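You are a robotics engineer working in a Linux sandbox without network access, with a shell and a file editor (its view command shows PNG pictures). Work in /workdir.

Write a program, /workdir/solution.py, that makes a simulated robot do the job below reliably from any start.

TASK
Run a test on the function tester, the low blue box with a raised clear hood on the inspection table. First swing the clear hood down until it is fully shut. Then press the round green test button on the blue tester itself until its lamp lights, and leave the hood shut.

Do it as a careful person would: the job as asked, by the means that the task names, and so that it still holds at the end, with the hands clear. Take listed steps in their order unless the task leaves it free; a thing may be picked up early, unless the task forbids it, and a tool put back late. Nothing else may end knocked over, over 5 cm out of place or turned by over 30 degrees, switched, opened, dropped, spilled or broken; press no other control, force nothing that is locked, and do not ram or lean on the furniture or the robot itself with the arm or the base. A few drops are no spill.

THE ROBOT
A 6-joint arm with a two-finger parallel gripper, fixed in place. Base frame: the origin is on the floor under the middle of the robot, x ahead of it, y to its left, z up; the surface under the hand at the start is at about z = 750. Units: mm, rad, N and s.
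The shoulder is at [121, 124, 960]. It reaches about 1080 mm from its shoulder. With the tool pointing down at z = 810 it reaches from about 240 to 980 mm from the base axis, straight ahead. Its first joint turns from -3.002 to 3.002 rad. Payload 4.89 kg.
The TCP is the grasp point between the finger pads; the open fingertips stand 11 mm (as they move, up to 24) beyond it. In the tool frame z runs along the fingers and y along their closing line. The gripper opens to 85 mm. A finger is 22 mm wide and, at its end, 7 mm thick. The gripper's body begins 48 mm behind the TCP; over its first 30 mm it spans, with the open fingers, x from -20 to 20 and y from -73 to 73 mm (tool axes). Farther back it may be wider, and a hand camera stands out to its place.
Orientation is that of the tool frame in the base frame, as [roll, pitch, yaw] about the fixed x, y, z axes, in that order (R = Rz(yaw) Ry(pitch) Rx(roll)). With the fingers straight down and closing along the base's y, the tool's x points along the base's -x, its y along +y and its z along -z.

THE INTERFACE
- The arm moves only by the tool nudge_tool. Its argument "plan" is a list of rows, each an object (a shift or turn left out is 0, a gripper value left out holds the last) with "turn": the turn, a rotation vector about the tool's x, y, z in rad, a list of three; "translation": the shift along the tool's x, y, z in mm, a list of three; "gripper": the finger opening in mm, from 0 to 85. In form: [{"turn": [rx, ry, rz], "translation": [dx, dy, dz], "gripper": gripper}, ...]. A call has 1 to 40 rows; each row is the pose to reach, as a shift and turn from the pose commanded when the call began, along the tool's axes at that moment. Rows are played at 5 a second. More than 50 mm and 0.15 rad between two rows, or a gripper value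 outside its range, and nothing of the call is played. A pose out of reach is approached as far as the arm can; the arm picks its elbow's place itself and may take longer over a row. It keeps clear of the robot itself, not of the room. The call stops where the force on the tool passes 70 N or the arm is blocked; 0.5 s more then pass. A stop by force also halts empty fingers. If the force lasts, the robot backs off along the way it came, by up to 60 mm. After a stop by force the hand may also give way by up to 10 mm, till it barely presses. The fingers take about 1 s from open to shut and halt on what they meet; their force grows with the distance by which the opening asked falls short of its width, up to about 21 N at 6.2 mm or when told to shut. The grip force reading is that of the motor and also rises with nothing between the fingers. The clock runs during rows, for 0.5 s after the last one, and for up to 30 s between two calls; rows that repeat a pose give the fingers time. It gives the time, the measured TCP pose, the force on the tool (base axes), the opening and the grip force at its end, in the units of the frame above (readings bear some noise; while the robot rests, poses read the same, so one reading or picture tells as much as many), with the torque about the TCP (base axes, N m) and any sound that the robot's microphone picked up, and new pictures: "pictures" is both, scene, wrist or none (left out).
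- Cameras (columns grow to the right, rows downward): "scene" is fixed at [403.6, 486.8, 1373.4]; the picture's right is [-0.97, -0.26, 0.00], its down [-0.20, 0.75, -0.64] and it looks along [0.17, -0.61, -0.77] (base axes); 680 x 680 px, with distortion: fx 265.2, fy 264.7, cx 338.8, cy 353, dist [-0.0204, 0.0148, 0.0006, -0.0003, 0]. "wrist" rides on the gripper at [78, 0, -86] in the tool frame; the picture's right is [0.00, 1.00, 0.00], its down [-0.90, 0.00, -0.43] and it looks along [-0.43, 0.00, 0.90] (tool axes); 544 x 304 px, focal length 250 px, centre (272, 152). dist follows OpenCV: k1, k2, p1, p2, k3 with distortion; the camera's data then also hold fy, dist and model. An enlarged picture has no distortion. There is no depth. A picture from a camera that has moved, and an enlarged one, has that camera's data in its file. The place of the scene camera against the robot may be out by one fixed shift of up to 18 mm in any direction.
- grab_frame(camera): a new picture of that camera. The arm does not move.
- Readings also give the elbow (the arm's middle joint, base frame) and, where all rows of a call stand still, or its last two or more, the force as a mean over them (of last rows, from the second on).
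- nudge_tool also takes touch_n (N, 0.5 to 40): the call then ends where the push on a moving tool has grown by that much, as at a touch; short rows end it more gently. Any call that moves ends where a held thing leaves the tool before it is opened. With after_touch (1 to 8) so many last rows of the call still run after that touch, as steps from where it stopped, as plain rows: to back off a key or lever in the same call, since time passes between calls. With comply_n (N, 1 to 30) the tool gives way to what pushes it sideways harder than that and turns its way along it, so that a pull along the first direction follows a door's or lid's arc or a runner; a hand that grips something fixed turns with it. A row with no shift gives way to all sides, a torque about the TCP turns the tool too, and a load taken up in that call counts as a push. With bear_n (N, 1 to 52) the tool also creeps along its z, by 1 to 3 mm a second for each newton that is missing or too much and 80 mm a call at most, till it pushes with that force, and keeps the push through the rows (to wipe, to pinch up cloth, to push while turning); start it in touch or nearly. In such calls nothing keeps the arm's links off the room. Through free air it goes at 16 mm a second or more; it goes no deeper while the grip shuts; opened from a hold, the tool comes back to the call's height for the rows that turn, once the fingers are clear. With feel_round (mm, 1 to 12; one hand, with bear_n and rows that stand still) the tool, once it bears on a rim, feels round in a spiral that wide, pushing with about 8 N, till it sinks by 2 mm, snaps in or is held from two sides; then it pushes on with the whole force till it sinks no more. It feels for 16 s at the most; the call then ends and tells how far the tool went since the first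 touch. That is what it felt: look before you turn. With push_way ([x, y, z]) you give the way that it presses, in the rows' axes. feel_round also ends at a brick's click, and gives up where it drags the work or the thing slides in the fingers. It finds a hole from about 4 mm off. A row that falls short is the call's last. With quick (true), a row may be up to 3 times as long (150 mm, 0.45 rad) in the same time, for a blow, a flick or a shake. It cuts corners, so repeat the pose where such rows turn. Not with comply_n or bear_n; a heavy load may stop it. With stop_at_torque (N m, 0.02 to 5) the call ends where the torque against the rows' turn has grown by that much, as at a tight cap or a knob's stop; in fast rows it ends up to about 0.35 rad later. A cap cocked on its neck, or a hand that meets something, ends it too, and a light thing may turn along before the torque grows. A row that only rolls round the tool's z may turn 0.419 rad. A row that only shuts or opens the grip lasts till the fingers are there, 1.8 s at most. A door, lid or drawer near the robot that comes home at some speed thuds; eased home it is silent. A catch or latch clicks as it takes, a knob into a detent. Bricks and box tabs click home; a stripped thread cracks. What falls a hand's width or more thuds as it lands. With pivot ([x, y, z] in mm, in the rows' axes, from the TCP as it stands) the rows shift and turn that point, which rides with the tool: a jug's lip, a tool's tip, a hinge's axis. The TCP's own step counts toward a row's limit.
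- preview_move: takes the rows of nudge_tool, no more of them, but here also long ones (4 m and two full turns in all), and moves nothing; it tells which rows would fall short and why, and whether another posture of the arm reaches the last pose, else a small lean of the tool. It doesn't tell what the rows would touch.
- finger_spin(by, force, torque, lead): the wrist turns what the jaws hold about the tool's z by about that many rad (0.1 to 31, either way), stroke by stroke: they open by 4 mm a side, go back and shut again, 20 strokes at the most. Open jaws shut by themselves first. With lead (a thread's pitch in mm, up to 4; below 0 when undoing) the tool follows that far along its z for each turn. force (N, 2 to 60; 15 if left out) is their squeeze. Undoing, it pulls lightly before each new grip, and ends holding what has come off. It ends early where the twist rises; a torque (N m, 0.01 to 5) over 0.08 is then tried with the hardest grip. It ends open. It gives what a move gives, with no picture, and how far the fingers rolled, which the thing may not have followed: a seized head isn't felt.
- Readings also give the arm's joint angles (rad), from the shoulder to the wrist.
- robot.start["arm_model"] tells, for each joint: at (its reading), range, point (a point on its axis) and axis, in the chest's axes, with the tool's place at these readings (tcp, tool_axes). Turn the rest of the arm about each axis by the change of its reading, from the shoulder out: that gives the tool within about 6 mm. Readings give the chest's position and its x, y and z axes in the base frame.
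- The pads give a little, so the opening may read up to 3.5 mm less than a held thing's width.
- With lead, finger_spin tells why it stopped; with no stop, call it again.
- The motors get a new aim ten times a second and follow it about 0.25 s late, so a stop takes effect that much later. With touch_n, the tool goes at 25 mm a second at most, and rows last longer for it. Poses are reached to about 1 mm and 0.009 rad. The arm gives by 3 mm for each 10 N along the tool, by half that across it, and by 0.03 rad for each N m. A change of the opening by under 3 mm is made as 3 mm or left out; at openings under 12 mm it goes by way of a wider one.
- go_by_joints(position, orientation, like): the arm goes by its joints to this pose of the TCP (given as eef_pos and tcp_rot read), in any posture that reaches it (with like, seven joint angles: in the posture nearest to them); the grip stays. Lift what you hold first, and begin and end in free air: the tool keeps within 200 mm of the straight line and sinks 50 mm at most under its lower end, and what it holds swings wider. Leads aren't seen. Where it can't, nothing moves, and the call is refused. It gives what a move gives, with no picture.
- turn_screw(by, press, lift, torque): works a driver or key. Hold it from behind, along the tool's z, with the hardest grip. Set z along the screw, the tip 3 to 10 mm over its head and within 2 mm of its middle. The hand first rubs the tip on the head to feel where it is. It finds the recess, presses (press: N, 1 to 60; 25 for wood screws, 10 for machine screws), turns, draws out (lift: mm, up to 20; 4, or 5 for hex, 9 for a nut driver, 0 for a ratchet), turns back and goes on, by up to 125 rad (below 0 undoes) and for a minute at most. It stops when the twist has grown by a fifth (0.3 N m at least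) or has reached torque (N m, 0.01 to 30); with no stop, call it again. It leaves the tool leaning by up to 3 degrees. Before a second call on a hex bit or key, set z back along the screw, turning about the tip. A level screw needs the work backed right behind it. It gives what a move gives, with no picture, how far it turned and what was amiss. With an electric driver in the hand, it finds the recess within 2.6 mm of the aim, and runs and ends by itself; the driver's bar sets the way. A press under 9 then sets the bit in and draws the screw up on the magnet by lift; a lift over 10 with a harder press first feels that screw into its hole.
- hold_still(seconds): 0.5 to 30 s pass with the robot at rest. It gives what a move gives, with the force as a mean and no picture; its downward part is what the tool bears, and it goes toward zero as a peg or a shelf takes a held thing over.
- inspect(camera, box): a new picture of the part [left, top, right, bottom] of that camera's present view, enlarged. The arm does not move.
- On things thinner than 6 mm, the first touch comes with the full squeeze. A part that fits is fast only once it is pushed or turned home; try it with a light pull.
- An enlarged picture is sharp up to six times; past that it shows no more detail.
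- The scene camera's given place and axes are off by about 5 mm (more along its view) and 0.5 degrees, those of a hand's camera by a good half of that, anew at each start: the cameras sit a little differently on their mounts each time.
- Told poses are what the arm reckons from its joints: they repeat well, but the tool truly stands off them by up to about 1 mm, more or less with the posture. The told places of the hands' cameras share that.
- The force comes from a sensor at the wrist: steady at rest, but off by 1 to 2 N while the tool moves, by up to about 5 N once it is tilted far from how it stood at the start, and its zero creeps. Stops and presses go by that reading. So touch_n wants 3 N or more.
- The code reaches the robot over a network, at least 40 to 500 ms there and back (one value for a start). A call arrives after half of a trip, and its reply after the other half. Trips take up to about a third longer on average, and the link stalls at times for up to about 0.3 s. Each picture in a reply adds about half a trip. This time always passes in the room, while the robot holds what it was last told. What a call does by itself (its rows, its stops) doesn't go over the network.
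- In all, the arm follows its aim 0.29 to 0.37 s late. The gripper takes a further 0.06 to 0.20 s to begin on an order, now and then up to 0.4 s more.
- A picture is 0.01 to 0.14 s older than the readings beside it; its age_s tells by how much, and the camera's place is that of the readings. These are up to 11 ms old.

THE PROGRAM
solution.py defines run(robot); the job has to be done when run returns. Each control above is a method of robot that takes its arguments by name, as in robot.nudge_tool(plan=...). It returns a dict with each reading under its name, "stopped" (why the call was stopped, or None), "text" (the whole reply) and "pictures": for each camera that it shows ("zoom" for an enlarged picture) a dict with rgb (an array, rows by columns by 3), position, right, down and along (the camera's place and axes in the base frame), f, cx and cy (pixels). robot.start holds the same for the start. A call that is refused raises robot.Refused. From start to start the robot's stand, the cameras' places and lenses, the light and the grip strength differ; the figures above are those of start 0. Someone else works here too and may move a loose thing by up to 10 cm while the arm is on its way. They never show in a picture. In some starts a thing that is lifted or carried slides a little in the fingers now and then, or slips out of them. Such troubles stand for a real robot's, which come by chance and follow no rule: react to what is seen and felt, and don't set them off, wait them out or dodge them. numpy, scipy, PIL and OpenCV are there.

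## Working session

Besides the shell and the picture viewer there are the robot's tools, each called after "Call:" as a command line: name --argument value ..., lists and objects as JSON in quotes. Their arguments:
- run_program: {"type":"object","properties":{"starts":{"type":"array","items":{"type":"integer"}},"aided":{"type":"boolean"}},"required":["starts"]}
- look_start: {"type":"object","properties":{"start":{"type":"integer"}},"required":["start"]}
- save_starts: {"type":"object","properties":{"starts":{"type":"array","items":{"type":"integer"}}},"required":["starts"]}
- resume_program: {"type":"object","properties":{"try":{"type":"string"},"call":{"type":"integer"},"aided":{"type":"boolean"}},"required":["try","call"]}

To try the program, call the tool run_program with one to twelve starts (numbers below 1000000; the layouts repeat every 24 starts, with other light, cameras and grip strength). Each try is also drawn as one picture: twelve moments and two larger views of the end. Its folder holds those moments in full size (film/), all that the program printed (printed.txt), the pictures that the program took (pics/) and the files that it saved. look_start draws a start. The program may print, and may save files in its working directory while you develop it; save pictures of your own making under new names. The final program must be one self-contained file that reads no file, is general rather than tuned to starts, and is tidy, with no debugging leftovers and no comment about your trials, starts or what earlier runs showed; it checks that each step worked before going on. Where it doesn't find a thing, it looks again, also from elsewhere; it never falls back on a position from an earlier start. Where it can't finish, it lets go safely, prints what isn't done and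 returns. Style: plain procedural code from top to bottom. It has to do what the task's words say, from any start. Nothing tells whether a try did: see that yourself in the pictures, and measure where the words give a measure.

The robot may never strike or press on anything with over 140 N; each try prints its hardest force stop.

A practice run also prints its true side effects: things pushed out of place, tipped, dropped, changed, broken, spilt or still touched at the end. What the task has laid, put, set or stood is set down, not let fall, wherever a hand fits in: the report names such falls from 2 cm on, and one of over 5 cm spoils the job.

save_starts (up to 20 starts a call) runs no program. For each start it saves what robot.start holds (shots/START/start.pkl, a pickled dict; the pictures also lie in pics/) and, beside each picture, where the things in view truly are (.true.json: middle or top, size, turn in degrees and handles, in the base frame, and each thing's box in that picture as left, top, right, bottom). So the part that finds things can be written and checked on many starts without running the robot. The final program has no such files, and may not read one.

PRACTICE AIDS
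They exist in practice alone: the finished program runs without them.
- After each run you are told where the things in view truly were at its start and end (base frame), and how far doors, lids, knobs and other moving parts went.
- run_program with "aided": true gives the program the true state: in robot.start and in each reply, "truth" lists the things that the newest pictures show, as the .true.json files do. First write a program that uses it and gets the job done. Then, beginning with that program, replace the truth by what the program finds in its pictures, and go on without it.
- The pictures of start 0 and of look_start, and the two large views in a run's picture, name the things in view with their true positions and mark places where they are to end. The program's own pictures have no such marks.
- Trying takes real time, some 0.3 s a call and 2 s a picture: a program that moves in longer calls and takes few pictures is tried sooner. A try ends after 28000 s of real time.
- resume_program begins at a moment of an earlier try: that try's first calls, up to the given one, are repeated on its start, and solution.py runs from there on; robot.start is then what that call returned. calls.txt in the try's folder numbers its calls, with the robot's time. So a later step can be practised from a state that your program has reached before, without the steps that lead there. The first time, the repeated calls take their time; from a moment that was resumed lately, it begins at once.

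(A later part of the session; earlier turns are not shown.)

Call:
run_program --starts '[2,3,4,5,6,7,8,10]' --aided true

```text
start 2: the program ran to its end; ended at 58 s after 17 calls; force stops 0; side effects: none; picture: runs/006_start2/film.png
truly, at the start (base frame, mm): tester hood middle [700.0, 467.0, 844.0], turned to 92.0 degrees (shut 0.0, open 92.0); test button middle [718.0, 279.0, 794.0], slid to -0.0 (shut 0.0, open 3.0); power board middle [634.0, 396.0, 813.0], turned 45.0 degrees; plug-in relay middle [629.0, 416.0, 803.0], turned 45.0 degrees
truly, at the end (base frame, mm): tester hood middle [628.0, 395.0, 837.0], turned to -0.0 degrees (shut 0.0, open 92.0); test button middle [718.0, 279.0, 794.0], slid to -0.0 (shut 0.0, open 3.0); power board middle [634.0, 396.0, 813.0], turned 45.0 degrees; plug-in relay middle [629.0, 416.0, 803.0], turned 45.0 degrees; sensor board strip middle [1058.0, 327.0, 951.0], turned -45.0 degrees; plug-in relay middle [488.0, 509.0, 759.0], turned -25.0 degrees; sliding clamp rail middle [1130.0, 180.0, 953.0], slid to -0.0 (shut 0.0, open 14.0); belt speed dial middle [982.0, -65.0, 1000.0], turned to 0.0 degrees (shut -90.0, open 90.0)
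truly, parts that move: tester hood turns from 0 (shut) to 92 (open) degrees: 92 at the start, -0 to 92 on the way, -0 at the end; test button slides from 0 (shut) to 3 (open) mm: -0 at the start, -0 to 2.3 on the way, -0 at the end; tool drawer slides from 0 (shut) to 380 (open) mm: 0 at the start, 0 to 0 on the way, 0 at the end; sliding clamp rail slides from 0 (shut) to 14 (open) mm: -0 at the start, -0 to -0 on the way, -0 at the end; belt speed dial turns from -90 (shut) to 90 (open) degrees: 0 at the start, 0 to 0 on the way, 0 at the end
h: 30.4 | grip_force: 0.1 None [('tester hood', -0.0), ('test button', -0.0)]
11 want [645.8 440.1 981. ] time_s: 36.4 | eef_pos: [645.9, 440.1, 981.4] | tcp_rot: [-3.14, 0.0, 2.356] | force: [0.2, -0.7, -0.5] | mean force: [0.26, -0.05, -0.18] | wrist_torque: [0.09, 0.01, 0.01] | grip_width: 85.1 | grip_force: 0.0 None [('tester hood', -0.0), ('test button', -0.0)]
12 want [ 624.6  334.  1011. ] time_s: 40.7 | eef_pos: [624.7, 333.9, 1010.5] | tcp_rot: [3.14, 0.004, -2.356] | force: [0.0, 0.4, -0.6] | mean force: [0.26, 0.11, -0.35] | wrist_torque: [-0.06, -0.01, 0.0] | grip_width: 85.1 | grip_force: 0.0 None [('tester hood', -0.0), ('test button', -0.0)]
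13 want [718.1 279.  968. ] time_s: 43.0 | eef_pos: [719.0, 278.9, 968.3] | tcp_rot: [3.136, 0.0, -2.356] | force: [-0.2, 0.5, 0.3] | mean force: [0.82, 0.02, 0.13] | wrist_torque: [-0.08, -0.03, 0.0] | grip_width: 0.0 | grip_force: 24.8 None [('tester hood', -0.0), ('test button', -0.0)]
14 want [718.1 279.  843. ] time_s: 45.9 | eef_pos: [717.6, 278.4, 842.5] | tcp_rot: [-3.134, -0.006, -2.356] | force: [0.1, 0.0, -0.3] | mean force: [0.4, 0.03, -0.26] | wrist_torque: [-0.01, 0.02, 0.01] | grip_width: 0.0 | grip_force: 24.7 None [('tester hood', -0.0), ('test button', -0.0)]
15 want [718.1 279.  810. ] time_s: 50.8 | eef_pos: [718.0, 278.7, 819.5] | tcp_rot: [-3.14, 0.001, -2.356] | force: [-0.1, 0.1, 2.5] | wrist_torque: [-0.01, -0.02, 0.03] | grip_width: 0.0 | grip_force: 21.1 | heard: click | stopped in row 20: the force on the tool changed by as much as was asked; the commanded pose now lies on the row's line, as far along as the tool got stopped in row 20: the force on the tool changed by as much as was asked; the commanded pose now lies on the row's line, as far along as the tool got [('tester hood', -0.0), ('test button', 2.3)]
time_s: 55.2
eef_pos: [718.0, 278.7, 819.5]
tcp_rot: [-3.14, 0.001, -2.356]
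force: [0.2, 0.4, 2.8]
mean force: [0.18, 0.28, 2.63]
wrist_torque: [-0.05, -0.01, 0.03]
grip_width: 0.0
grip_force: 21.1
joint angles: [0.213, 0.71, 0.0, 1.457, 2.171, 1.571, -0.572]
elbow: [330.0, 65.0, 1281.8]
chest position: [0.1, 0.0, 959.9]
chest axes: [[1.0, 0.0, 0.0], [0.0, 1.0, 0.0], [0.0, 0.0, 1.0]]
16 want [718.1 279.  968. ] time_s: 57.6 | eef_pos: [718.2, 278.7, 967.6] | tcp_rot: [3.138, 0.0, -2.356] | force: [-0.1, -0.2, -1.0] | mean force: [-0.22, 0.02, -0.16] | wrist_torque: [0.03, -0.01, 0.0] | grip_width: 0.0 | grip_force: 24.3 None [('tester hood', -0.0), ('test button', -0.0)]

start 3: the program ran to its end; ended at 52 s after 17 calls; force stops 0; side effects: none; picture: runs/006_start3/film.png
truly, at the start (base frame, mm): tester hood middle [665.0, 432.0, 844.0], turned to 92.0 degrees (shut 0.0, open 92.0); test button middle [682.0, 244.0, 794.0], slid to -0.0 (shut 0.0, open 3.0); plug-in relay middle [452.0, 474.0, 759.0], turned -25.0 degrees; plug-in relay middle [593.0, 381.0, 803.0], turned 45.0 degrees; calibration plate middle [367.0, 573.0, 757.0], turned -41.0 degrees; power board middle [599.0, 361.0, 813.0], turned 45.0 degrees
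truly, at the end (base frame, mm): tester hood middle [593.0, 360.0, 837.0], turned to -0.0 degrees (shut 0.0, open 92.0); test button middle [682.0, 244.0, 794.0], slid to -0.0 (shut 0.0, open 3.0); power board middle [599.0, 361.0, 813.0], turned 45.0 degrees; plug-in relay middle [593.0, 381.0, 803.0], turned 45.0 degrees; sensor board strip middle [1022.0, 292.0, 951.0], turned -45.0 degrees; plug-in relay middle [452.0, 474.0, 759.0], turned -25.0 degrees; sliding clamp rail middle [1095.0, 145.0, 953.0], slid to -0.0 (shut 0.0, open 14.0); belt speed dial middle [946.0, -100.0, 1000.0], turned to 0.0 degrees (shut -90.0, open 90.0)
truly, parts that move: tester hood turns from 0 (shut) to 92 (open) degrees: 92 at the start, -0 to 92 on the way, -0 at the end; test button slides from 0 (shut) to 3 (open) mm: -0 at the start, -0 to 2.4 on the way, -0 at the end; tool drawer slides from 0 (shut) to 380 (open) mm: 0 at the start, 0 to 0 on the way, 0 at the end; sliding clamp rail slides from 0 (shut) to 14 (open) mm: -0 at the start, -0 to -0 on the way, -0 at the end; belt speed dial turns from -90 (shut) to 90 (open) degrees: 0 at the start, 0 to 0 on the way, 0 at the end
 grip_width: 30.1 | grip_force: 0.0 None [('tester hood', -0.0), ('test button', -0.0)]
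11 want [609.8 405.1 981. ] time_s: 33.1 | eef_pos: [609.2, 405.3, 980.1] | tcp_rot: [3.141, 0.002, 2.356] | force: [0.3, 0.3, -0.1] | mean force: [0.25, 0.48, 0.09] | wrist_torque: [-0.06, 0.03, 0.0] | grip_width: 84.8 | grip_force: 0.0 None [('tester hood', -0.0), ('test button', -0.0)]
12 want [ 588.6  299.  1011. ] time_s: 37.0 | eef_pos: [589.1, 299.2, 1011.3] | tcp_rot: [-3.142, 0.0, -2.354] | force: [0.5, 0.3, 0.0] | mean force: [0.22, 0.27, 0.18] | wrist_torque: [-0.05, 0.08, 0.0] | grip_width: 84.8 | grip_force: 0.1 None [('tester hood', -0.0), ('test button', -0.0)]
13 want [682.1 244.  968. ] time_s: 38.9 | eef_pos: [682.0, 243.6, 967.5] | tcp_rot: [-3.14, 0.0, -2.354] | force: [0.1, 0.0, 0.1] | mean force: [0.46, 0.05, 0.04] | wrist_torque: [-0.01, 0.02, 0.0] | grip_width: 0.0 | grip_force: 31.6 None [('tester hood', -0.0), ('test button', -0.0)]
14 want [682.1 244.  843. ] time_s: 41.4 | eef_pos: [682.1, 243.9, 843.9] | tcp_rot: [-3.14, 0.0, -2.354] | force: [0.3, 0.1, -0.1] | mean force: [0.24, 0.09, 0.11] | wrist_torque: [-0.01, 0.03, 0.0] | grip_width: 0.0 | grip_force: 32.0 None [('tester hood', -0.0), ('test button', -0.0)]
15 want [682.1 244.  810. ] time_s: 46.1 | eef_pos: [681.8, 243.7, 819.4] | tcp_rot: [-3.14, 0.0, -2.362] | force: [0.3, 0.2, 2.7] | wrist_torque: [-0.01, -0.01, -0.01] | grip_width: 0.0 | grip_force: 30.3 | heard: click | stopped in row 21: the force on the tool changed by as much as was asked; the commanded pose now lies on the row's line, as far along as the tool got stopped in row 21: the force on the tool changed by as much as was asked; the commanded pose now lies on the row's line, as far along as the tool got [('tester hood', -0.0), ('test button', 2.4)]
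time_s: 50.2
eef_pos: [681.8, 243.7, 819.4]
tcp_rot: [-3.14, 0.0, -2.362]
force: [0.1, 0.1, 2.2]
mean force: [0.23, 0.2, 2.41]
wrist_torque: [-0.01, -0.04, 0.0]
grip_width: 0.0
grip_force: 29.4
joint angles: [0.173, 0.621, 0.0, 1.621, 2.243, 1.573, -0.607]
elbow: [303.0, 49.1, 1306.1]
chest position: [-0.0, -0.1, 959.9]
chest axes: [[1.0, 0.0, 0.0], [0.0, 1.0, 0.0], [0.0, 0.0, 1.0]]
16 want [682.1 244.  968. ] time_s: 52.3 | eef_pos: [682.5, 243.5, 967.6] | tcp_rot: [3.138, -0.005, -2.354] | force: [-0.1, -0.3, 0.2] | mean force: [-0.27, -0.15, 0.43] | wrist_torque: [0.03, -0.01, -0.01] | grip_width: 0.0 | grip_force: 32.0 None [('tester hood', -0.0), ('test button', -0.0)]

start 4: the program ran to its end; ended at 57 s after 17 calls; force stops 0; side effects: none; picture: runs/006_start4/film.png
truly, at the start (base frame, mm): tester hood middle [665.0, 502.0, 844.0], turned to 92.0 degrees (shut 0.0, open 92.0); test button middle [682.0, 315.0, 794.0], slid to -0.0 (shut 0.0, open 3.0); plug-in relay middle [593.0, 451.0, 803.0], turned 45.0 degrees; power board middle [599.0, 432.0, 813.0], turned 45.0 degrees; plug-in relay middle [453.0, 544.0, 759.0], turned -25.0 degrees
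truly, at the end (base frame, mm): tester hood middle [593.0, 430.0, 837.0], turned to -0.0 degrees (shut 0.0, open 92.0); test button middle [682.0, 315.0, 794.0], slid to -0.0 (shut 0.0, open 3.0); power board middle [599.0, 432.0, 813.0], turned 45.0 degrees; plug-in relay middle [593.0, 451.0, 803.0], turned 45.0 degrees; sensor board strip middle [1022.0, 362.0, 951.0], turned -45.0 degrees; plug-in relay middle [453.0, 544.0, 759.0], turned -25.0 degrees; sliding clamp rail middle [1095.0, 215.0, 953.0], slid to -0.0 (shut 0.0, open 14.0); belt speed dial middle [946.0, -29.0, 1000.0], turned to 0.0 degrees (shut -90.0, open 90.0)
truly, parts that move: tester hood turns from 0 (shut) to 92 (open) degrees: 92 at the start, 0 to 92 on the way, -0 at the end; test button slides from 0 (shut) to 3 (open) mm: -0 at the start, -0 to 2.4 on the way, -0 at the end; tool drawer slides from 0 (shut) to 380 (open) mm: 0 at the start, 0 to 0 on the way, 0 at the end; sliding clamp rail slides from 0 (shut) to 14 (open) mm: -0 at the start, -0 to -0 on the way, -0 at the end; belt speed dial turns from -90 (shut) to 90 (open) degrees: 0 at the start, 0 to 0 on the way, 0 at the end
orce: 0.1 None [('tester hood', -0.0), ('test button', -0.0)]
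11 want [609.8 476.1 981. ] time_s: 35.7 | eef_pos: [610.1, 475.7, 980.7] | tcp_rot: [3.142, 0.0, 2.356] | force: [-0.4, -0.2, -0.1] | mean force: [-0.4, 0.21, 0.13] | wrist_torque: [0.01, -0.06, -0.01] | grip_width: 85.1 | grip_force: 0.1 None [('tester hood', -0.0), ('test button', -0.0)]
12 want [ 588.6  370.  1011. ] time_s: 39.9 | eef_pos: [588.2, 369.5, 1011.0] | tcp_rot: [3.141, 0.004, -2.362] | force: [-0.3, 0.4, -0.1] | mean force: [-0.42, 0.17, -0.2] | wrist_torque: [-0.06, -0.02, 0.01] | grip_width: 85.1 | grip_force: 0.1 None [('tester hood', -0.0), ('test button', -0.0)]
13 want [682.1 315.  968. ] time_s: 42.1 | eef_pos: [681.8, 315.2, 967.9] | tcp_rot: [3.138, -0.009, -2.351] | force: [-0.5, -0.1, 0.1] | mean force: [-0.16, -0.2, 0.13] | wrist_torque: [0.0, -0.05, 0.01] | grip_width: 0.0 | grip_force: 23.6 None [('tester hood', -0.0), ('test button', -0.0)]
14 want [682.1 315.  843. ] time_s: 44.9 | eef_pos: [683.0, 315.4, 843.2] | tcp_rot: [-3.14, 0.005, -2.359] | force: [-0.6, -0.1, 0.0] | mean force: [-0.39, 0.12, -0.07] | wrist_torque: [0.02, -0.08, 0.02] | grip_width: 0.0 | grip_force: 23.4 None [('tester hood', -0.0), ('test button', -0.0)]
15 want [682.1 315.  810. ] time_s: 49.9 | eef_pos: [682.4, 314.7, 819.3] | tcp_rot: [-3.14, 0.005, -2.359] | force: [-0.2, 0.1, 2.3] | wrist_torque: [0.0, -0.03, -0.01] | grip_width: 0.0 | grip_force: 18.9 | heard: click | stopped in row 21: the force on the tool changed by as much as was asked; the commanded pose now lies on the row's line, as far along as the tool got stopped in row 21: the force on the tool changed by as much as was asked; the commanded pose now lies on the row's line, as far along as the tool got [('tester hood', -0.0), ('test button', 2.4)]
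time_s: 54.1
eef_pos: [682.4, 314.7, 819.4]
tcp_rot: [-3.14, 0.005, -2.359]
force: [-0.1, 0.0, 2.4]
mean force: [-0.1, 0.07, 2.35]
wrist_torque: [0.02, -0.03, -0.01]
grip_width: 0.0
grip_force: 18.9
joint angles: [0.274, 0.675, 0.0, 1.524, 2.206, 1.571, -0.508]
elbow: [313.8, 78.9, 1291.1]
chest position: [-0.1, 0.1, 960.0]
chest axes: [[1.0, 0.0, 0.0], [0.0, 1.0, 0.0], [0.0, 0.0, 1.0]]
16 want [682.1 315.  968. ] time_s: 56.4 | eef_pos: [682.5, 315.7, 967.3] | tcp_rot: [-3.138, -0.002, -2.351] | force: [-0.4, -0.1, -0.5] | mean force: [-0.71, -0.17, -0.11] | wrist_torque: [0.01, -0.04, 0.0] | grip_width: 0.0 | grip_force: 23.3 None [('tester hood', -0.0), ('test button', -0.0)]

start 5: the program ran to its end; ended at 60 s after 17 calls; force stops 0; side effects: none; picture: runs/006_start5/film.png
truly, at the start (base frame, mm): tester hood middle [700.0, 467.0, 844.0], turned to 92.0 degrees (shut 0.0, open 92.0); test button middle [718.0, 280.0, 794.0], slid to -0.0 (shut 0.0, open 3.0); back belt switch middle [982.0, -64.0, 1140.0], turned to 0.0 degrees (shut -50.0, open 50.0)
truly, at the end (base frame, mm): tester hood middle [628.0, 395.0, 837.0], turned to -0.0 degrees (shut 0.0, open 92.0); test button middle [718.0, 280.0, 794.0], slid to -0.0 (shut 0.0, open 3.0); power board middle [634.0, 397.0, 813.0], turned 45.0 degrees; plug-in relay middle [628.0, 416.0, 803.0], turned 45.0 degrees; sensor board strip middle [1058.0, 327.0, 951.0], turned -45.0 degrees; plug-in relay middle [488.0, 509.0, 759.0], turned -25.0 degrees; sliding clamp rail middle [1130.0, 180.0, 953.0], slid to -0.0 (shut 0.0, open 14.0); belt speed dial middle [982.0, -64.0, 1000.0], turned to 0.0 degrees (shut -90.0, open 90.0)
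truly, parts that move: tester hood turns from 0 (shut) to 92 (open) degrees: 92 at the start, -0 to 92 on the way, -0 at the end; test button slides from 0 (shut) to 3 (open) mm: -0 at the start, -0 to 2.5 on the way, -0 at the end; back belt switch turns from -50 (shut) to 50 (open) degrees: 0 at the start, 0 to 0 on the way, 0 at the end; tool drawer slides from 0 (shut) to 380 (open) mm: 0 at the start, 0 to 0 on the way, 0 at the end; sliding clamp rail slides from 0 (shut) to 14 (open) mm: -0 at the start, -0 to -0 on the way, -0 at the end; belt speed dial turns from -90 (shut) to 90 (open) degrees: 0 at the start, 0 to 0 on the way, 0 at the end
 30.1 | grip_force: 0.0 None [('tester hood', -0.0), ('test button', -0.0)]
11 want [645.8 441.1 981. ] time_s: 38.4 | eef_pos: [645.8, 441.3, 981.4] | tcp_rot: [3.138, 0.0, 2.358] | force: [0.7, -0.1, -0.2] | mean force: [0.4, 0.32, 0.17] | wrist_torque: [0.01, 0.09, 0.0] | grip_width: 85.1 | grip_force: 0.0 None [('tester hood', -0.0), ('test button', -0.0)]
12 want [ 624.6  335.  1011. ] time_s: 42.7 | eef_pos: [624.1, 334.8, 1010.9] | tcp_rot: [3.136, 0.002, -2.365] | force: [0.5, 0.1, -0.3] | mean force: [0.37, 0.03, -0.27] | wrist_torque: [-0.03, 0.08, 0.01] | grip_width: 85.1 | grip_force: 0.2 None [('tester hood', -0.0), ('test button', -0.0)]
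13 want [718.1 280.  968. ] time_s: 45.0 | eef_pos: [719.0, 280.2, 968.1] | tcp_rot: [-3.138, -0.005, -2.347] | force: [0.0, -0.2, 0.0] | mean force: [0.41, -0.19, -0.18] | wrist_torque: [0.02, -0.01, 0.0] | grip_width: 0.0 | grip_force: 31.4 None [('tester hood', -0.0), ('test button', -0.0)]
14 want [718.1 280.  843. ] time_s: 48.0 | eef_pos: [717.3, 280.5, 843.1] | tcp_rot: [3.141, 0.002, -2.356] | force: [0.3, -0.1, 0.8] | mean force: [0.67, 0.08, 0.15] | wrist_torque: [-0.01, 0.04, 0.02] | grip_width: 0.0 | grip_force: 31.6 None [('tester hood', -0.0), ('test button', -0.0)]
15 want [718.1 280.  810. ] time_s: 52.8 | eef_pos: [718.2, 280.5, 819.9] | tcp_rot: [3.141, 0.002, -2.356] | force: [0.4, -0.4, 2.5] | wrist_torque: [0.05, 0.0, 0.02] | grip_width: 0.0 | grip_force: 33.7 | heard: click | stopped in row 20: the force on the tool changed by as much as was asked; the commanded pose now lies on the row's line, as far along as the tool got stopped in row 20: the force on the tool changed by as much as was asked; the commanded pose now lies on the row's line, as far along as the tool got [('tester hood', -0.0), ('test button', 2.5)]
time_s: 57.2
eef_pos: [718.2, 280.5, 820.1]
tcp_rot: [3.141, 0.002, -2.356]
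force: [0.5, 0.5, 2.4]
mean force: [0.33, 0.11, 2.71]
wrist_torque: [-0.06, 0.04, 0.01]
grip_width: 0.0
grip_force: 33.3
joint angles: [0.215, 0.712, 0.0, 1.454, 2.166, 1.571, -0.571]
elbow: [330.0, 66.0, 1282.1]
chest position: [0.0, 0.1, 959.9]
chest axes: [[1.0, 0.0, 0.0001], [0.0, 1.0, 0.0], [-0.0001, 0.0, 1.0]]
16 want [718.1 280.  968. ] time_s: 59.6 | eef_pos: [718.2, 279.4, 967.2] | tcp_rot: [3.141, 0.002, -2.356] | force: [0.8, -0.1, 0.0] | mean force: [0.32, -0.1, 0.23] | wrist_torque: [0.0, 0.12, -0.02] | grip_width: 0.0 | grip_force: 31.7 None [('tester hood', -0.0), ('test button', -0.0)]

start 6: the program ran to its end; ended at 56 s after 17 calls; force stops 0; side effects: none; picture: runs/006_start6/film.png
truly, at the start (base frame, mm): tester hood middle [665.0, 432.0, 844.0], turned to 92.0 degrees (shut 0.0, open 92.0); test button middle [682.0, 244.0, 794.0], slid to -0.0 (shut 0.0, open 3.0); back belt switch middle [946.0, -100.0, 1140.0], turned to 0.0 degrees (shut -50.0, open 50.0); main switch middle [954.0, -106.0, 1265.0], turned to 90.0 degrees (shut 0.0, open 90.0); belt speed dial middle [946.0, -100.0, 1000.0], turned to 0.0 degrees (shut -90.0, open 90.0)
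truly, at the end (base frame, mm): tester hood middle [593.0, 360.0, 837.0], turned to -0.0 degrees (shut 0.0, open 92.0); test button middle [682.0, 244.0, 794.0], slid to -0.0 (shut 0.0, open 3.0); power board middle [599.0, 361.0, 813.0], turned 45.0 degrees; plug-in relay middle [593.0, 381.0, 803.0], turned 45.0 degrees; sensor board strip middle [1022.0, 292.0, 951.0], turned -45.0 degrees; plug-in relay middle [452.0, 474.0, 759.0], turned -25.0 degrees; sliding clamp rail middle [1095.0, 145.0, 953.0], slid to -0.0 (shut 0.0, open 14.0); belt speed dial middle [946.0, -100.0, 1000.0], turned to 0.0 degrees (shut -90.0, open 90.0)
truly, parts that move: tester hood turns from 0 (shut) to 92 (open) degrees: 92 at the start, 0 to 92 on the way, -0 at the end; test button slides from 0 (shut) to 3 (open) mm: -0 at the start, -0 to 2.4 on the way, -0 at the end; back belt switch turns from -50 (shut) to 50 (open) degrees: 0 at the start, 0 to 0 on the way, 0 at the end; main switch turns from 0 (shut) to 90 (open) degrees: 90 at the start, 90 to 90 on the way, 90 at the end; belt speed dial turns from -90 (shut) to 90 (open) degrees: 0 at the start, 0 to 0 on the way, 0 at the end; tool drawer slides from 0 (shut) to 380 (open) mm: 0 at the start, 0 to 0 on the way, 0 at the end; sliding clamp rail slides from 0 (shut) to 14 (open) mm: -0 at the start, -0 to -0 on the way, -0 at the end
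 grip_width: 30.4 | grip_force: 0.0 None [('tester hood', -0.0), ('test button', -0.0)]
11 want [609.8 405.1 981. ] time_s: 36.1 | eef_pos: [610.3, 405.1, 980.6] | tcp_rot: [-3.14, 0.0, 2.353] | force: [1.2, 0.3, -0.3] | mean force: [1.15, 1.03, 0.05] | wrist_torque: [-0.08, 0.15, 0.01] | grip_width: 85.2 | grip_force: 0.0 None [('tester hood', -0.0), ('test button', -0.0)]
12 want [ 588.6  299.  1011. ] time_s: 40.2 | eef_pos: [588.0, 298.6, 1011.3] | tcp_rot: [-3.14, 0.003, -2.354] | force: [1.5, 0.9, -0.3] | mean force: [1.15, 0.68, -0.29] | wrist_torque: [-0.16, 0.21, -0.01] | grip_width: 85.2 | grip_force: 0.1 None [('tester hood', -0.0), ('test button', -0.0)]
13 want [682.1 244.  968. ] time_s: 42.4 | eef_pos: [682.2, 243.6, 967.7] | tcp_rot: [3.14, 0.0, -2.354] | force: [1.0, 0.3, -1.1] | mean force: [1.38, 0.47, -0.71] | wrist_torque: [-0.07, 0.16, 0.01] | grip_width: 0.0 | grip_force: 20.5 None [('tester hood', -0.0), ('test button', -0.0)]
14 want [682.1 244.  843. ] time_s: 45.1 | eef_pos: [682.5, 244.0, 843.4] | tcp_rot: [3.14, 0.0, -2.354] | force: [0.9, 0.4, -0.1] | mean force: [1.12, 0.54, -0.26] | wrist_torque: [-0.07, 0.13, 0.0] | grip_width: 0.0 | grip_force: 19.8 None [('tester hood', -0.0), ('test button', -0.0)]
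15 want [682.1 244.  810. ] time_s: 49.9 | eef_pos: [682.4, 243.9, 819.5] | tcp_rot: [-3.141, 0.0, -2.363] | force: [0.1, 0.6, 2.4] | wrist_torque: [-0.1, 0.01, 0.03] | grip_width: 0.0 | grip_force: 15.2 | heard: click | stopped in row 21: the force on the tool changed by as much as was asked; the commanded pose now lies on the row's line, as far along as the tool got stopped in row 21: the force on the tool changed by as much as was asked; the commanded pose now lies on the row's line, as far along as the tool got [('tester hood', -0.0), ('test button', 2.4)]
time_s: 54.1
eef_pos: [682.4, 243.9, 819.5]
tcp_rot: [-3.141, 0.0, -2.363]
force: [0.5, 0.5, 2.6]
mean force: [0.53, 0.49, 2.45]
wrist_torque: [-0.08, 0.04, 0.03]
grip_width: 0.0
grip_force: 15.5
joint angles: [0.171, 0.623, 0.0, 1.62, 2.241, 1.569, -0.607]
elbow: [303.3, 48.8, 1305.0]
chest position: [-0.1, 0.1, 959.9]
chest axes: [[1.0, 0.0, 0.0], [0.0, 1.0, 0.0], [0.0, 0.0, 1.0]]
16 want [682.1 244.  968. ] time_s: 56.3 | eef_pos: [681.4, 244.2, 966.8] | tcp_rot: [-3.137, -0.003, -2.356] | force: [1.3, 0.3, 0.3] | mean force: [0.66, 0.33, 0.28] | wrist_torque: [-0.08, 0.19, 0.02] | grip_width: 0.0 | grip_force: 20.0 None [('tester hood', -0.0), ('test button', -0.0)]

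start 7: the program ran to its end; ended at 57 s after 17 calls; force stops 0; side effects: none; picture: runs/006_start7/film.png
truly, at the start (base frame, mm): tester hood middle [665.0, 502.0, 844.0], turned to 92.0 degrees (shut 0.0, open 92.0); test button middle [682.0, 315.0, 794.0], slid to -0.0 (shut 0.0, open 3.0); plug-in relay middle [593.0, 451.0, 803.0], turned 45.0 degrees; power board middle [599.0, 432.0, 813.0], turned 45.0 degrees; plug-in relay middle [453.0, 544.0, 759.0], turned -25.0 degrees
truly, at the end (base frame, mm): tester hood middle [593.0, 430.0, 837.0], turned to -0.0 degrees (shut 0.0, open 92.0); test button middle [682.0, 315.0, 794.0], slid to -0.0 (shut 0.0, open 3.0); power board middle [599.0, 432.0, 813.0], turned 45.0 degrees; plug-in relay middle [593.0, 451.0, 803.0], turned 45.0 degrees; sensor board strip middle [1022.0, 362.0, 951.0], turned -45.0 degrees; plug-in relay middle [453.0, 544.0, 759.0], turned -25.0 degrees; sliding clamp rail middle [1095.0, 215.0, 953.0], slid to -0.0 (shut 0.0, open 14.0); belt speed dial middle [946.0, -29.0, 1000.0], turned to 0.0 degrees (shut -90.0, open 90.0)
truly, parts that move: tester hood turns from 0 (shut) to 92 (open) degrees: 92 at the start, -0 to 92 on the way, -0 at the end; test button slides from 0 (shut) to 3 (open) mm: -0 at the start, -0 to 2.3 on the way, -0 at the end; tool drawer slides from 0 (shut) to 380 (open) mm: 0 at the start, 0 to 0 on the way, 0 at the end; sliding clamp rail slides from 0 (shut) to 14 (open) mm: -0 at the start, -0 to -0 on the way, -0 at the end; belt speed dial turns from -90 (shut) to 90 (open) degrees: 0 at the start, 0 to 0 on the way, 0 at the end
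.4 | grip_force: 0.0 None [('tester hood', -0.0), ('test button', -0.0)]
11 want [609.8 476.1 981. ] time_s: 35.8 | eef_pos: [610.4, 476.6, 980.2] | tcp_rot: [-3.135, -0.002, 2.349] | force: [-0.3, 0.0, -0.1] | mean force: [-0.01, 0.24, 0.19] | wrist_torque: [-0.01, -0.03, 0.01] | grip_width: 85.1 | grip_force: 0.0 None [('tester hood', -0.0), ('test button', -0.0)]
12 want [ 588.6  370.  1011. ] time_s: 40.0 | eef_pos: [589.0, 370.0, 1010.9] | tcp_rot: [3.138, 0.002, -2.351] | force: [0.3, 0.0, -0.4] | mean force: [0.07, 0.1, -0.38] | wrist_torque: [-0.01, 0.07, 0.01] | grip_width: 85.1 | grip_force: 0.0 None [('tester hood', -0.0), ('test button', -0.0)]
13 want [682.1 315.  968. ] time_s: 42.3 | eef_pos: [682.2, 313.7, 968.3] | tcp_rot: [-3.142, 0.002, -2.36] | force: [0.0, 0.3, 0.0] | mean force: [0.53, -0.01, 0.09] | wrist_torque: [-0.05, 0.02, 0.0] | grip_width: 0.0 | grip_force: 28.3 None [('tester hood', -0.0), ('test button', -0.0)]
14 want [682.1 315.  843. ] time_s: 45.1 | eef_pos: [682.2, 314.6, 843.3] | tcp_rot: [-3.142, 0.002, -2.358] | force: [0.6, 0.0, 0.1] | mean force: [0.88, -0.02, 0.1] | wrist_torque: [-0.01, 0.09, 0.02] | grip_width: 0.0 | grip_force: 27.9 None [('tester hood', -0.0), ('test button', -0.0)]
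15 want [682.1 315.  810. ] time_s: 49.8 | eef_pos: [682.8, 315.3, 819.8] | tcp_rot: [-3.138, -0.003, -2.353] | force: [0.3, 0.3, 2.3] | wrist_torque: [-0.03, 0.01, 0.0] | grip_width: 0.0 | grip_force: 27.0 | heard: click | stopped in row 20: the force on the tool changed by as much as was asked; the commanded pose now lies on the row's line, as far along as the tool got stopped in row 20: the force on the tool changed by as much as was asked; the commanded pose now lies on the row's line, as far along as the tool got [('tester hood', -0.0), ('test button', 2.3)]
time_s: 54.1
eef_pos: [682.3, 315.4, 819.9]
tcp_rot: [-3.14, -0.003, -2.353]
force: [2.2, -0.7, 3.0]
mean force: [2.08, -0.43, 3.07]
wrist_torque: [0.04, 0.05, 0.0]
grip_width: 0.0
grip_force: 27.4
joint angles: [0.278, 0.679, 0.0, 1.515, 2.192, 1.574, -0.511]
elbow: [314.8, 80.0, 1291.0]
chest position: [0.1, 0.2, 960.1]
chest axes: [[1.0, 0.0, 0.0], [0.0, 1.0, 0.0], [0.0, 0.0, 1.0]]
16 want [682.1 315.  968. ] time_s: 56.4 | eef_pos: [681.5, 315.4, 967.3] | tcp_rot: [-3.138, -0.003, -2.353] | force: [0.5, 0.1, -0.7] | mean force: [0.1, 0.02, -0.11] | wrist_torque: [-0.03, 0.08, 0.01] | grip_width: 0.0 | grip_force: 28.6 None [('tester hood', -0.0), ('test button', -0.0)]

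start 8: the program ran to its end; ended at 55 s after 17 calls; force stops 0; side effects: none; picture: runs/006_start8/film.png
truly, at the start (base frame, mm): tester hood middle [700.0, 467.0, 844.0], turned to 92.0 degrees (shut 0.0, open 92.0); test button middle [718.0, 279.0, 794.0], slid to -0.0 (shut 0.0, open 3.0)
truly, at the end (base frame, mm): tester hood middle [628.0, 395.0, 837.0], turned to -0.0 degrees (shut 0.0, open 92.0); test button middle [718.0, 279.0, 794.0], slid to -0.0 (shut 0.0, open 3.0); power board middle [634.0, 396.0, 813.0], turned 45.0 degrees; plug-in relay middle [629.0, 416.0, 803.0], turned 45.0 degrees; sensor board strip middle [1058.0, 327.0, 951.0], turned -45.0 degrees; plug-in relay middle [488.0, 509.0, 759.0], turned -25.0 degrees; sliding clamp rail middle [1130.0, 180.0, 953.0], slid to -0.0 (shut 0.0, open 14.0); belt speed dial middle [982.0, -65.0, 1000.0], turned to 0.0 degrees (shut -90.0, open 90.0)
truly, parts that move: tester hood turns from 0 (shut) to 92 (open) degrees: 92 at the start, -0 to 92 on the way, -0 at the end; test button slides from 0 (shut) to 3 (open) mm: -0 at the start, -0 to 2.4 on the way, -0 at the end; tool drawer slides from 0 (shut) to 380 (open) mm: 0 at the start, 0 to 0 on the way, 0 at the end; sliding clamp rail slides from 0 (shut) to 14 (open) mm: -0 at the start, -0 to -0 on the way, -0 at the end; belt speed dial turns from -90 (shut) to 90 (open) degrees: 0 at the start, 0 to 0 on the way, 0 at the end
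p_width: 30.0 | grip_force: 0.0 None [('tester hood', -0.0), ('test button', -0.0)]
11 want [645.8 440.1 981. ] time_s: 35.0 | eef_pos: [645.8, 440.5, 980.0] | tcp_rot: [-3.14, -0.003, 2.356] | force: [0.0, -0.5, 0.1] | mean force: [0.02, -0.19, 0.26] | wrist_torque: [0.07, -0.02, 0.01] | grip_width: 84.7 | grip_force: 0.1 None [('tester hood', -0.0), ('test button', -0.0)]
12 want [ 624.6  334.  1011. ] time_s: 39.0 | eef_pos: [624.9, 333.1, 1011.4] | tcp_rot: [3.14, -0.003, -2.355] | force: [0.2, 0.0, 0.3] | mean force: [-0.11, -0.04, 0.04] | wrist_torque: [0.03, 0.01, 0.02] | grip_width: 84.7 | grip_force: 0.0 None [('tester hood', -0.0), ('test button', -0.0)]
13 want [718.1 279.  968. ] time_s: 41.0 | eef_pos: [717.7, 279.2, 968.4] | tcp_rot: [-3.14, 0.0, -2.355] | force: [-0.1, 0.6, 0.1] | mean force: [0.3, 0.12, -0.17] | wrist_torque: [-0.09, -0.02, 0.03] | grip_width: 0.0 | grip_force: 31.6 None [('tester hood', -0.0), ('test button', -0.0)]
14 want [718.1 279.  843. ] time_s: 43.5 | eef_pos: [718.6, 279.2, 843.2] | tcp_rot: [-3.14, 0.0, -2.355] | force: [0.1, -0.3, 0.4] | mean force: [0.16, -0.21, 0.05] | wrist_torque: [0.05, -0.01, 0.05] | grip_width: 0.0 | grip_force: 31.6 None [('tester hood', -0.0), ('test button', -0.0)]
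15 want [718.1 279.  810. ] time_s: 48.4 | eef_pos: [718.4, 279.3, 819.3] | tcp_rot: [-3.14, 0.0, -2.355] | force: [0.2, 0.1, 2.3] | wrist_torque: [0.0, -0.02, 0.04] | grip_width: 0.0 | grip_force: 28.9 | heard: click | stopped in row 21: the force on the tool changed by as much as was asked; the commanded pose now lies on the row's line, as far along as the tool got stopped in row 21: the force on the tool changed by as much as was asked; the commanded pose now lies on the row's line, as far along as the tool got [('tester hood', -0.0), ('test button', 2.4)]
time_s: 52.5
eef_pos: [718.4, 279.3, 819.4]
tcp_rot: [-3.14, 0.0, -2.355]
force: [0.4, -0.1, 2.2]
mean force: [0.13, -0.02, 2.22]
wrist_torque: [0.02, 0.0, 0.03]
grip_width: 0.0
grip_force: 28.3
joint angles: [0.213, 0.714, 0.0, 1.454, 2.169, 1.573, -0.574]
elbow: [330.0, 66.2, 1281.3]
chest position: [0.1, -0.1, 959.9]
chest axes: [[1.0, 0.0, 0.0], [0.0, 1.0, 0.0], [0.0, 0.0, 1.0]]
16 want [718.1 279.  968. ] time_s: 54.6 | eef_pos: [717.8, 278.5, 967.3] | tcp_rot: [-3.14, 0.0, -2.355] | force: [-0.3, -0.4, -0.5] | mean force: [-0.45, -0.41, 0.3] | wrist_torque: [0.06, -0.06, 0.01] | grip_width: 0.0 | grip_force: 31.1 None [('tester hood', -0.0), ('test button', -0.0)]

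start 10: the program ran to its end; ended at 52 s after 17 calls; force stops 0; side effects: none; picture: runs/006_start10/film.png
truly, at the start (base frame, mm): tester hood middle [665.0, 502.0, 844.0], turned to 92.0 degrees (shut 0.0, open 92.0); test button middle [682.0, 315.0, 794.0], slid to -0.0 (shut 0.0, open 3.0); power board middle [599.0, 432.0, 813.0], turned 45.0 degrees; plug-in relay middle [593.0, 451.0, 803.0], turned 45.0 degrees; plug-in relay middle [453.0, 544.0, 759.0], turned -25.0 degrees
truly, at the end (base frame, mm): tester hood middle [593.0, 430.0, 837.0], turned to -0.0 degrees (shut 0.0, open 92.0); test button middle [682.0, 315.0, 794.0], slid to -0.0 (shut 0.0, open 3.0); power board middle [599.0, 432.0, 813.0], turned 45.0 degrees; plug-in relay middle [593.0, 451.0, 803.0], turned 45.0 degrees; sensor board strip middle [1022.0, 362.0, 951.0], turned -45.0 degrees; plug-in relay middle [453.0, 544.0, 759.0], turned -25.0 degrees; sliding clamp rail middle [1095.0, 215.0, 953.0], slid to -0.0 (shut 0.0, open 14.0); belt speed dial middle [946.0, -29.0, 1000.0], turned to 0.0 degrees (shut -90.0, open 90.0)
truly, parts that move: tester hood turns from 0 (shut) to 92 (open) degrees: 92 at the start, -0 to 92 on the way, -0 at the end; test button slides from 0 (shut) to 3 (open) mm: -0 at the start, -0 to 2.3 on the way, -0 at the end; tool drawer slides from 0 (shut) to 380 (open) mm: 0 at the start, 0 to 0 on the way, 0 at the end; sliding clamp rail slides from 0 (shut) to 14 (open) mm: -0 at the start, -0 to -0 on the way, -0 at the end; belt speed dial turns from -90 (shut) to 90 (open) degrees: 0 at the start, 0 to 0 on the way, 0 at the end
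 30.4 | grip_force: 0.1 None [('tester hood', -0.0), ('test button', -0.0)]
11 want [609.8 476.1 981. ] time_s: 32.9 | eef_pos: [609.6, 476.2, 980.5] | tcp_rot: [-3.14, 0.0, 2.355] | force: [-0.5, -0.2, -0.4] | mean force: [-0.1, 0.03, -0.3] | wrist_torque: [0.05, -0.06, -0.02] | grip_width: 85.3 | grip_force: 0.1 None [('tester hood', -0.0), ('test button', -0.0)]
12 want [ 588.6  370.  1011. ] time_s: 36.8 | eef_pos: [588.9, 369.9, 1011.6] | tcp_rot: [3.14, 0.0, -2.353] | force: [0.0, -0.3, -0.5] | mean force: [-0.23, -0.25, -0.57] | wrist_torque: [0.04, 0.0, 0.03] | grip_width: 85.3 | grip_force: 0.0 None [('tester hood', -0.0), ('test button', -0.0)]
13 want [682.1 315.  968. ] time_s: 38.8 | eef_pos: [682.3, 315.0, 967.6] | tcp_rot: [-3.14, 0.004, -2.353] | force: [0.4, -0.1, -0.7] | mean force: [0.44, 0.09, -0.53] | wrist_torque: [0.01, 0.03, 0.0] | grip_width: 0.0 | grip_force: 21.4 None [('tester hood', -0.0), ('test button', -0.0)]
14 want [682.1 315.  843. ] time_s: 41.3 | eef_pos: [680.7, 314.8, 843.6] | tcp_rot: [3.138, -0.002, -2.362] | force: [-0.4, 0.0, 0.5] | mean force: [0.02, -0.01, 0.14] | wrist_torque: [0.01, -0.04, 0.02] | grip_width: 0.0 | grip_force: 22.1 None [('tester hood', -0.0), ('test button', -0.0)]
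15 want [682.1 315.  810. ] time_s: 46.1 | eef_pos: [682.0, 314.8, 819.9] | tcp_rot: [3.137, 0.0, -2.358] | force: [0.0, -0.1, 1.9] | wrist_torque: [0.06, -0.05, 0.03] | grip_width: 0.0 | grip_force: 17.2 | heard: click | stopped in row 21: the force on the tool changed by as much as was asked; the commanded pose now lies on the row's line, as far along as the tool got stopped in row 21: the force on the tool changed by as much as was asked; the commanded pose now lies on the row's line, as far along as the tool got [('tester hood', -0.0), ('test button', 2.3)]
time_s: 50.2
eef_pos: [682.0, 314.8, 820.0]
tcp_rot: [3.136, -0.002, -2.36]
force: [0.3, -0.1, 1.9]
mean force: [0.09, 0.04, 1.79]
wrist_torque: [0.07, -0.04, 0.02]
grip_width: 0.0
grip_force: 16.8
joint angles: [0.274, 0.677, 0.0, 1.517, 2.19, 1.567, -0.51]
elbow: [314.8, 78.9, 1291.3]
chest position: [0.0, 0.1, 960.1]
chest axes: [[1.0, 0.0, 0.0], [0.0, 1.0, 0.0], [0.0, 0.0, 1.0]]
16 want [682.1 315.  968. ] time_s: 52.3 | eef_pos: [680.9, 315.6, 966.6] | tcp_rot: [-3.136, -0.002, -2.349] | force: [-0.1, -0.1, -0.8] | mean force: [-0.36, -0.27, -0.4] | wrist_torque: [0.02, -0.03, 0.0] | grip_width: 0.0 | grip_force: 22.3 None [('tester hood', -0.0), ('test button', -0.0)]
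```

Call:
save_starts --starts '[12,13,14,15,16,17,18,19,20,21,22,23,24,25,26,27,28,29,30,31]'

```text
shots/12: start.pkl, pics/000_scene.true.json, pics/000_wrist.true.json
shots/13: start.pkl, pics/000_scene.true.json, pics/000_wrist.true.json
shots/14: start.pkl, pics/000_scene.true.json, pics/000_wrist.true.json
shots/15: start.pkl, pics/000_scene.true.json, pics/000_wrist.true.json
shots/16: start.pkl, pics/000_scene.true.json, pics/000_wrist.true.json
shots/17: start.pkl, pics/000_scene.true.json, pics/000_wrist.true.json
shots/18: start.pkl, pics/000_scene.true.json, pics/000_wrist.true.json
shots/19: start.pkl, pics/000_scene.true.json, pics/000_wrist.true.json
shots/20: start.pkl, pics/000_scene.true.json, pics/000_wrist.true.json
shots/21: start.pkl, pics/000_scene.true.json, pics/000_wrist.true.json
shots/22: start.pkl, pics/000_scene.true.json, pics/000_wrist.true.json
shots/23: start.pkl, pics/000_scene.true.json, pics/000_wrist.true.json
shots/24: start.pkl, pics/000_scene.true.json, pics/000_wrist.true.json
shots/25: start.pkl, pics/000_scene.true.json, pics/000_wrist.true.json
shots/26: start.pkl, pics/000_scene.true.json, pics/000_wrist.true.json
shots/27: start.pkl, pics/000_scene.true.json, pics/000_wrist.true.json
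shots/28: start.pkl, pics/000_scene.true.json, pics/000_wrist.true.json
shots/29: start.pkl, pics/000_scene.true.json, pics/000_wrist.true.json
shots/30: start.pkl, pics/000_scene.true.json, pics/000_wrist.true.json
shots/31: start.pkl, pics/000_scene.true.json, pics/000_wrist.true.json
```

```bash
cd /workdir && python3 -c "
import pickle,numpy as np
from PIL import Image,ImageDraw
S=[2,3,4,5,6,7,8,10]
im=Image.new('RGB',(330*6,250*8))
for j,s in enumerate(S):
    piv,v=pickle.load(open(f'runs/006_start{s}/views.pkl','rb'))
    for i,k in enumerate([1,3,4,11,12,16]):
        im.paste(Image.fromarray(v[k-1]['pictures']['wrist']['rgb'][25:275,107:437] if k==1 else v[k-1]['pictures']['wrist']['rgb'][0:250,107:437]),(330*i,250*j))
    print(s,[(v[k]['eef_pos'],v[k]['force'],v[k]['grip_width'],v[k].get('heard'),(v[k]['stopped'] or '')[:17],v[k]['truth'][0].get('now')) for k in (5,6,7,8)])
im.save('my/v.png')
"
```

```text
2 [([738.5, 504.9, 882.6], [-3.2, -3.1, 2.4], 9.9, None, '', 92.0), ([614.7, 381.0, 908.7], [-1.8, 3.2, -1.4], 9.6, None, '', 6.1), ([607.1, 373.0, 900.2], [-1.2, 1.6, 1.3], 9.6, 'click', 'stopped in row 17', -0.0), ([607.0, 372.1, 900.5], [0.0, -0.4, 0.3], 30.4, None, '', -0.0)]
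3 [([702.6, 469.7, 881.7], [-3.2, -3.2, 0.4], 9.5, None, '', 92.0), ([579.0, 346.4, 909.9], [1.7, 2.0, -1.9], 9.5, None, '', 6.4), ([570.8, 338.0, 900.8], [1.0, 1.2, -2.3], 9.5, 'click', 'stopped in row 17', -0.0), ([570.8, 338.0, 900.8], [-0.3, 0.4, 0.4], 30.1, None, '', -0.0)]
4 [([702.4, 540.8, 882.3], [-3.8, -3.1, 0.1], 9.5, None, '', 92.0), ([578.9, 417.3, 909.7], [2.7, -0.9, -0.6], 9.5, None, '', 6.4), ([570.8, 409.3, 901.5], [0.5, 0.9, -2.7], 9.5, 'click', 'stopped in row 17', 0.0), ([570.8, 409.4, 901.5], [-0.2, 0.1, 0.1], 30.4, None, '', -0.0)]
5 [([738.2, 505.0, 882.3], [-5.3, -5.0, 3.1], 9.6, None, '', 92.0), ([615.7, 382.3, 909.8], [0.8, 2.9, -0.2], 9.6, None, '', 7.2), ([606.9, 373.4, 900.1], [0.8, 1.5, -1.6], 9.6, 'click', 'stopped in row 19', 0.1), ([606.9, 373.5, 900.1], [-0.1, 0.0, 0.3], 30.1, None, '', -0.0)]
6 [([702.9, 469.8, 882.3], [-2.3, -1.2, 0.8], 10.0, None, '', 92.0), ([579.3, 346.3, 909.3], [2.2, 1.2, -0.6], 9.6, None, '', 6.3), ([571.5, 338.2, 900.8], [1.4, 1.5, -3.1], 9.6, 'click', 'stopped in row 17', 0.0), ([571.5, 338.2, 900.9], [0.6, 0.9, -0.4], 30.4, None, '', -0.0)]
7 [([702.6, 540.2, 881.6], [-2.5, -2.0, 1.5], 9.6, None, '', 92.0), ([579.2, 417.1, 909.8], [3.0, -0.4, -0.1], 9.6, None, '', 6.4), ([571.2, 408.8, 901.3], [1.8, 0.1, -2.1], 9.6, 'click', 'stopped in row 17', 0.1), ([571.2, 409.4, 900.2], [0.9, -0.1, 0.2], 30.1, None, '', -0.0)]
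8 [([738.6, 504.0, 882.4], [-4.4, -5.5, 1.9], 9.9, None, '', 92.0), ([615.6, 381.3, 908.1], [1.5, 0.5, -0.5], 9.5, None, '', 6.8), ([607.1, 372.6, 898.9], [-0.1, -0.3, 1.2], 9.5, 'click', 'stopped in row 18', -0.0), ([607.1, 372.7, 898.9], [-0.1, -0.2, 0.3], 30.0, None, '', -0.0)]
10 [([702.9, 540.9, 882.6], [-3.0, -3.0, 0.8], 9.9, None, '', 92.0), ([578.9, 417.1, 909.1], [-0.1, 2.0, -1.5], 9.6, None, '', 6.1), ([571.7, 409.5, 900.7], [0.8, 1.0, -2.4], 9.6, 'click', 'stopped in row 16', 0.1), ([571.6, 409.6, 900.7], [0.3, -0.2, -0.6], 30.4, None, '', -0.0)]
```

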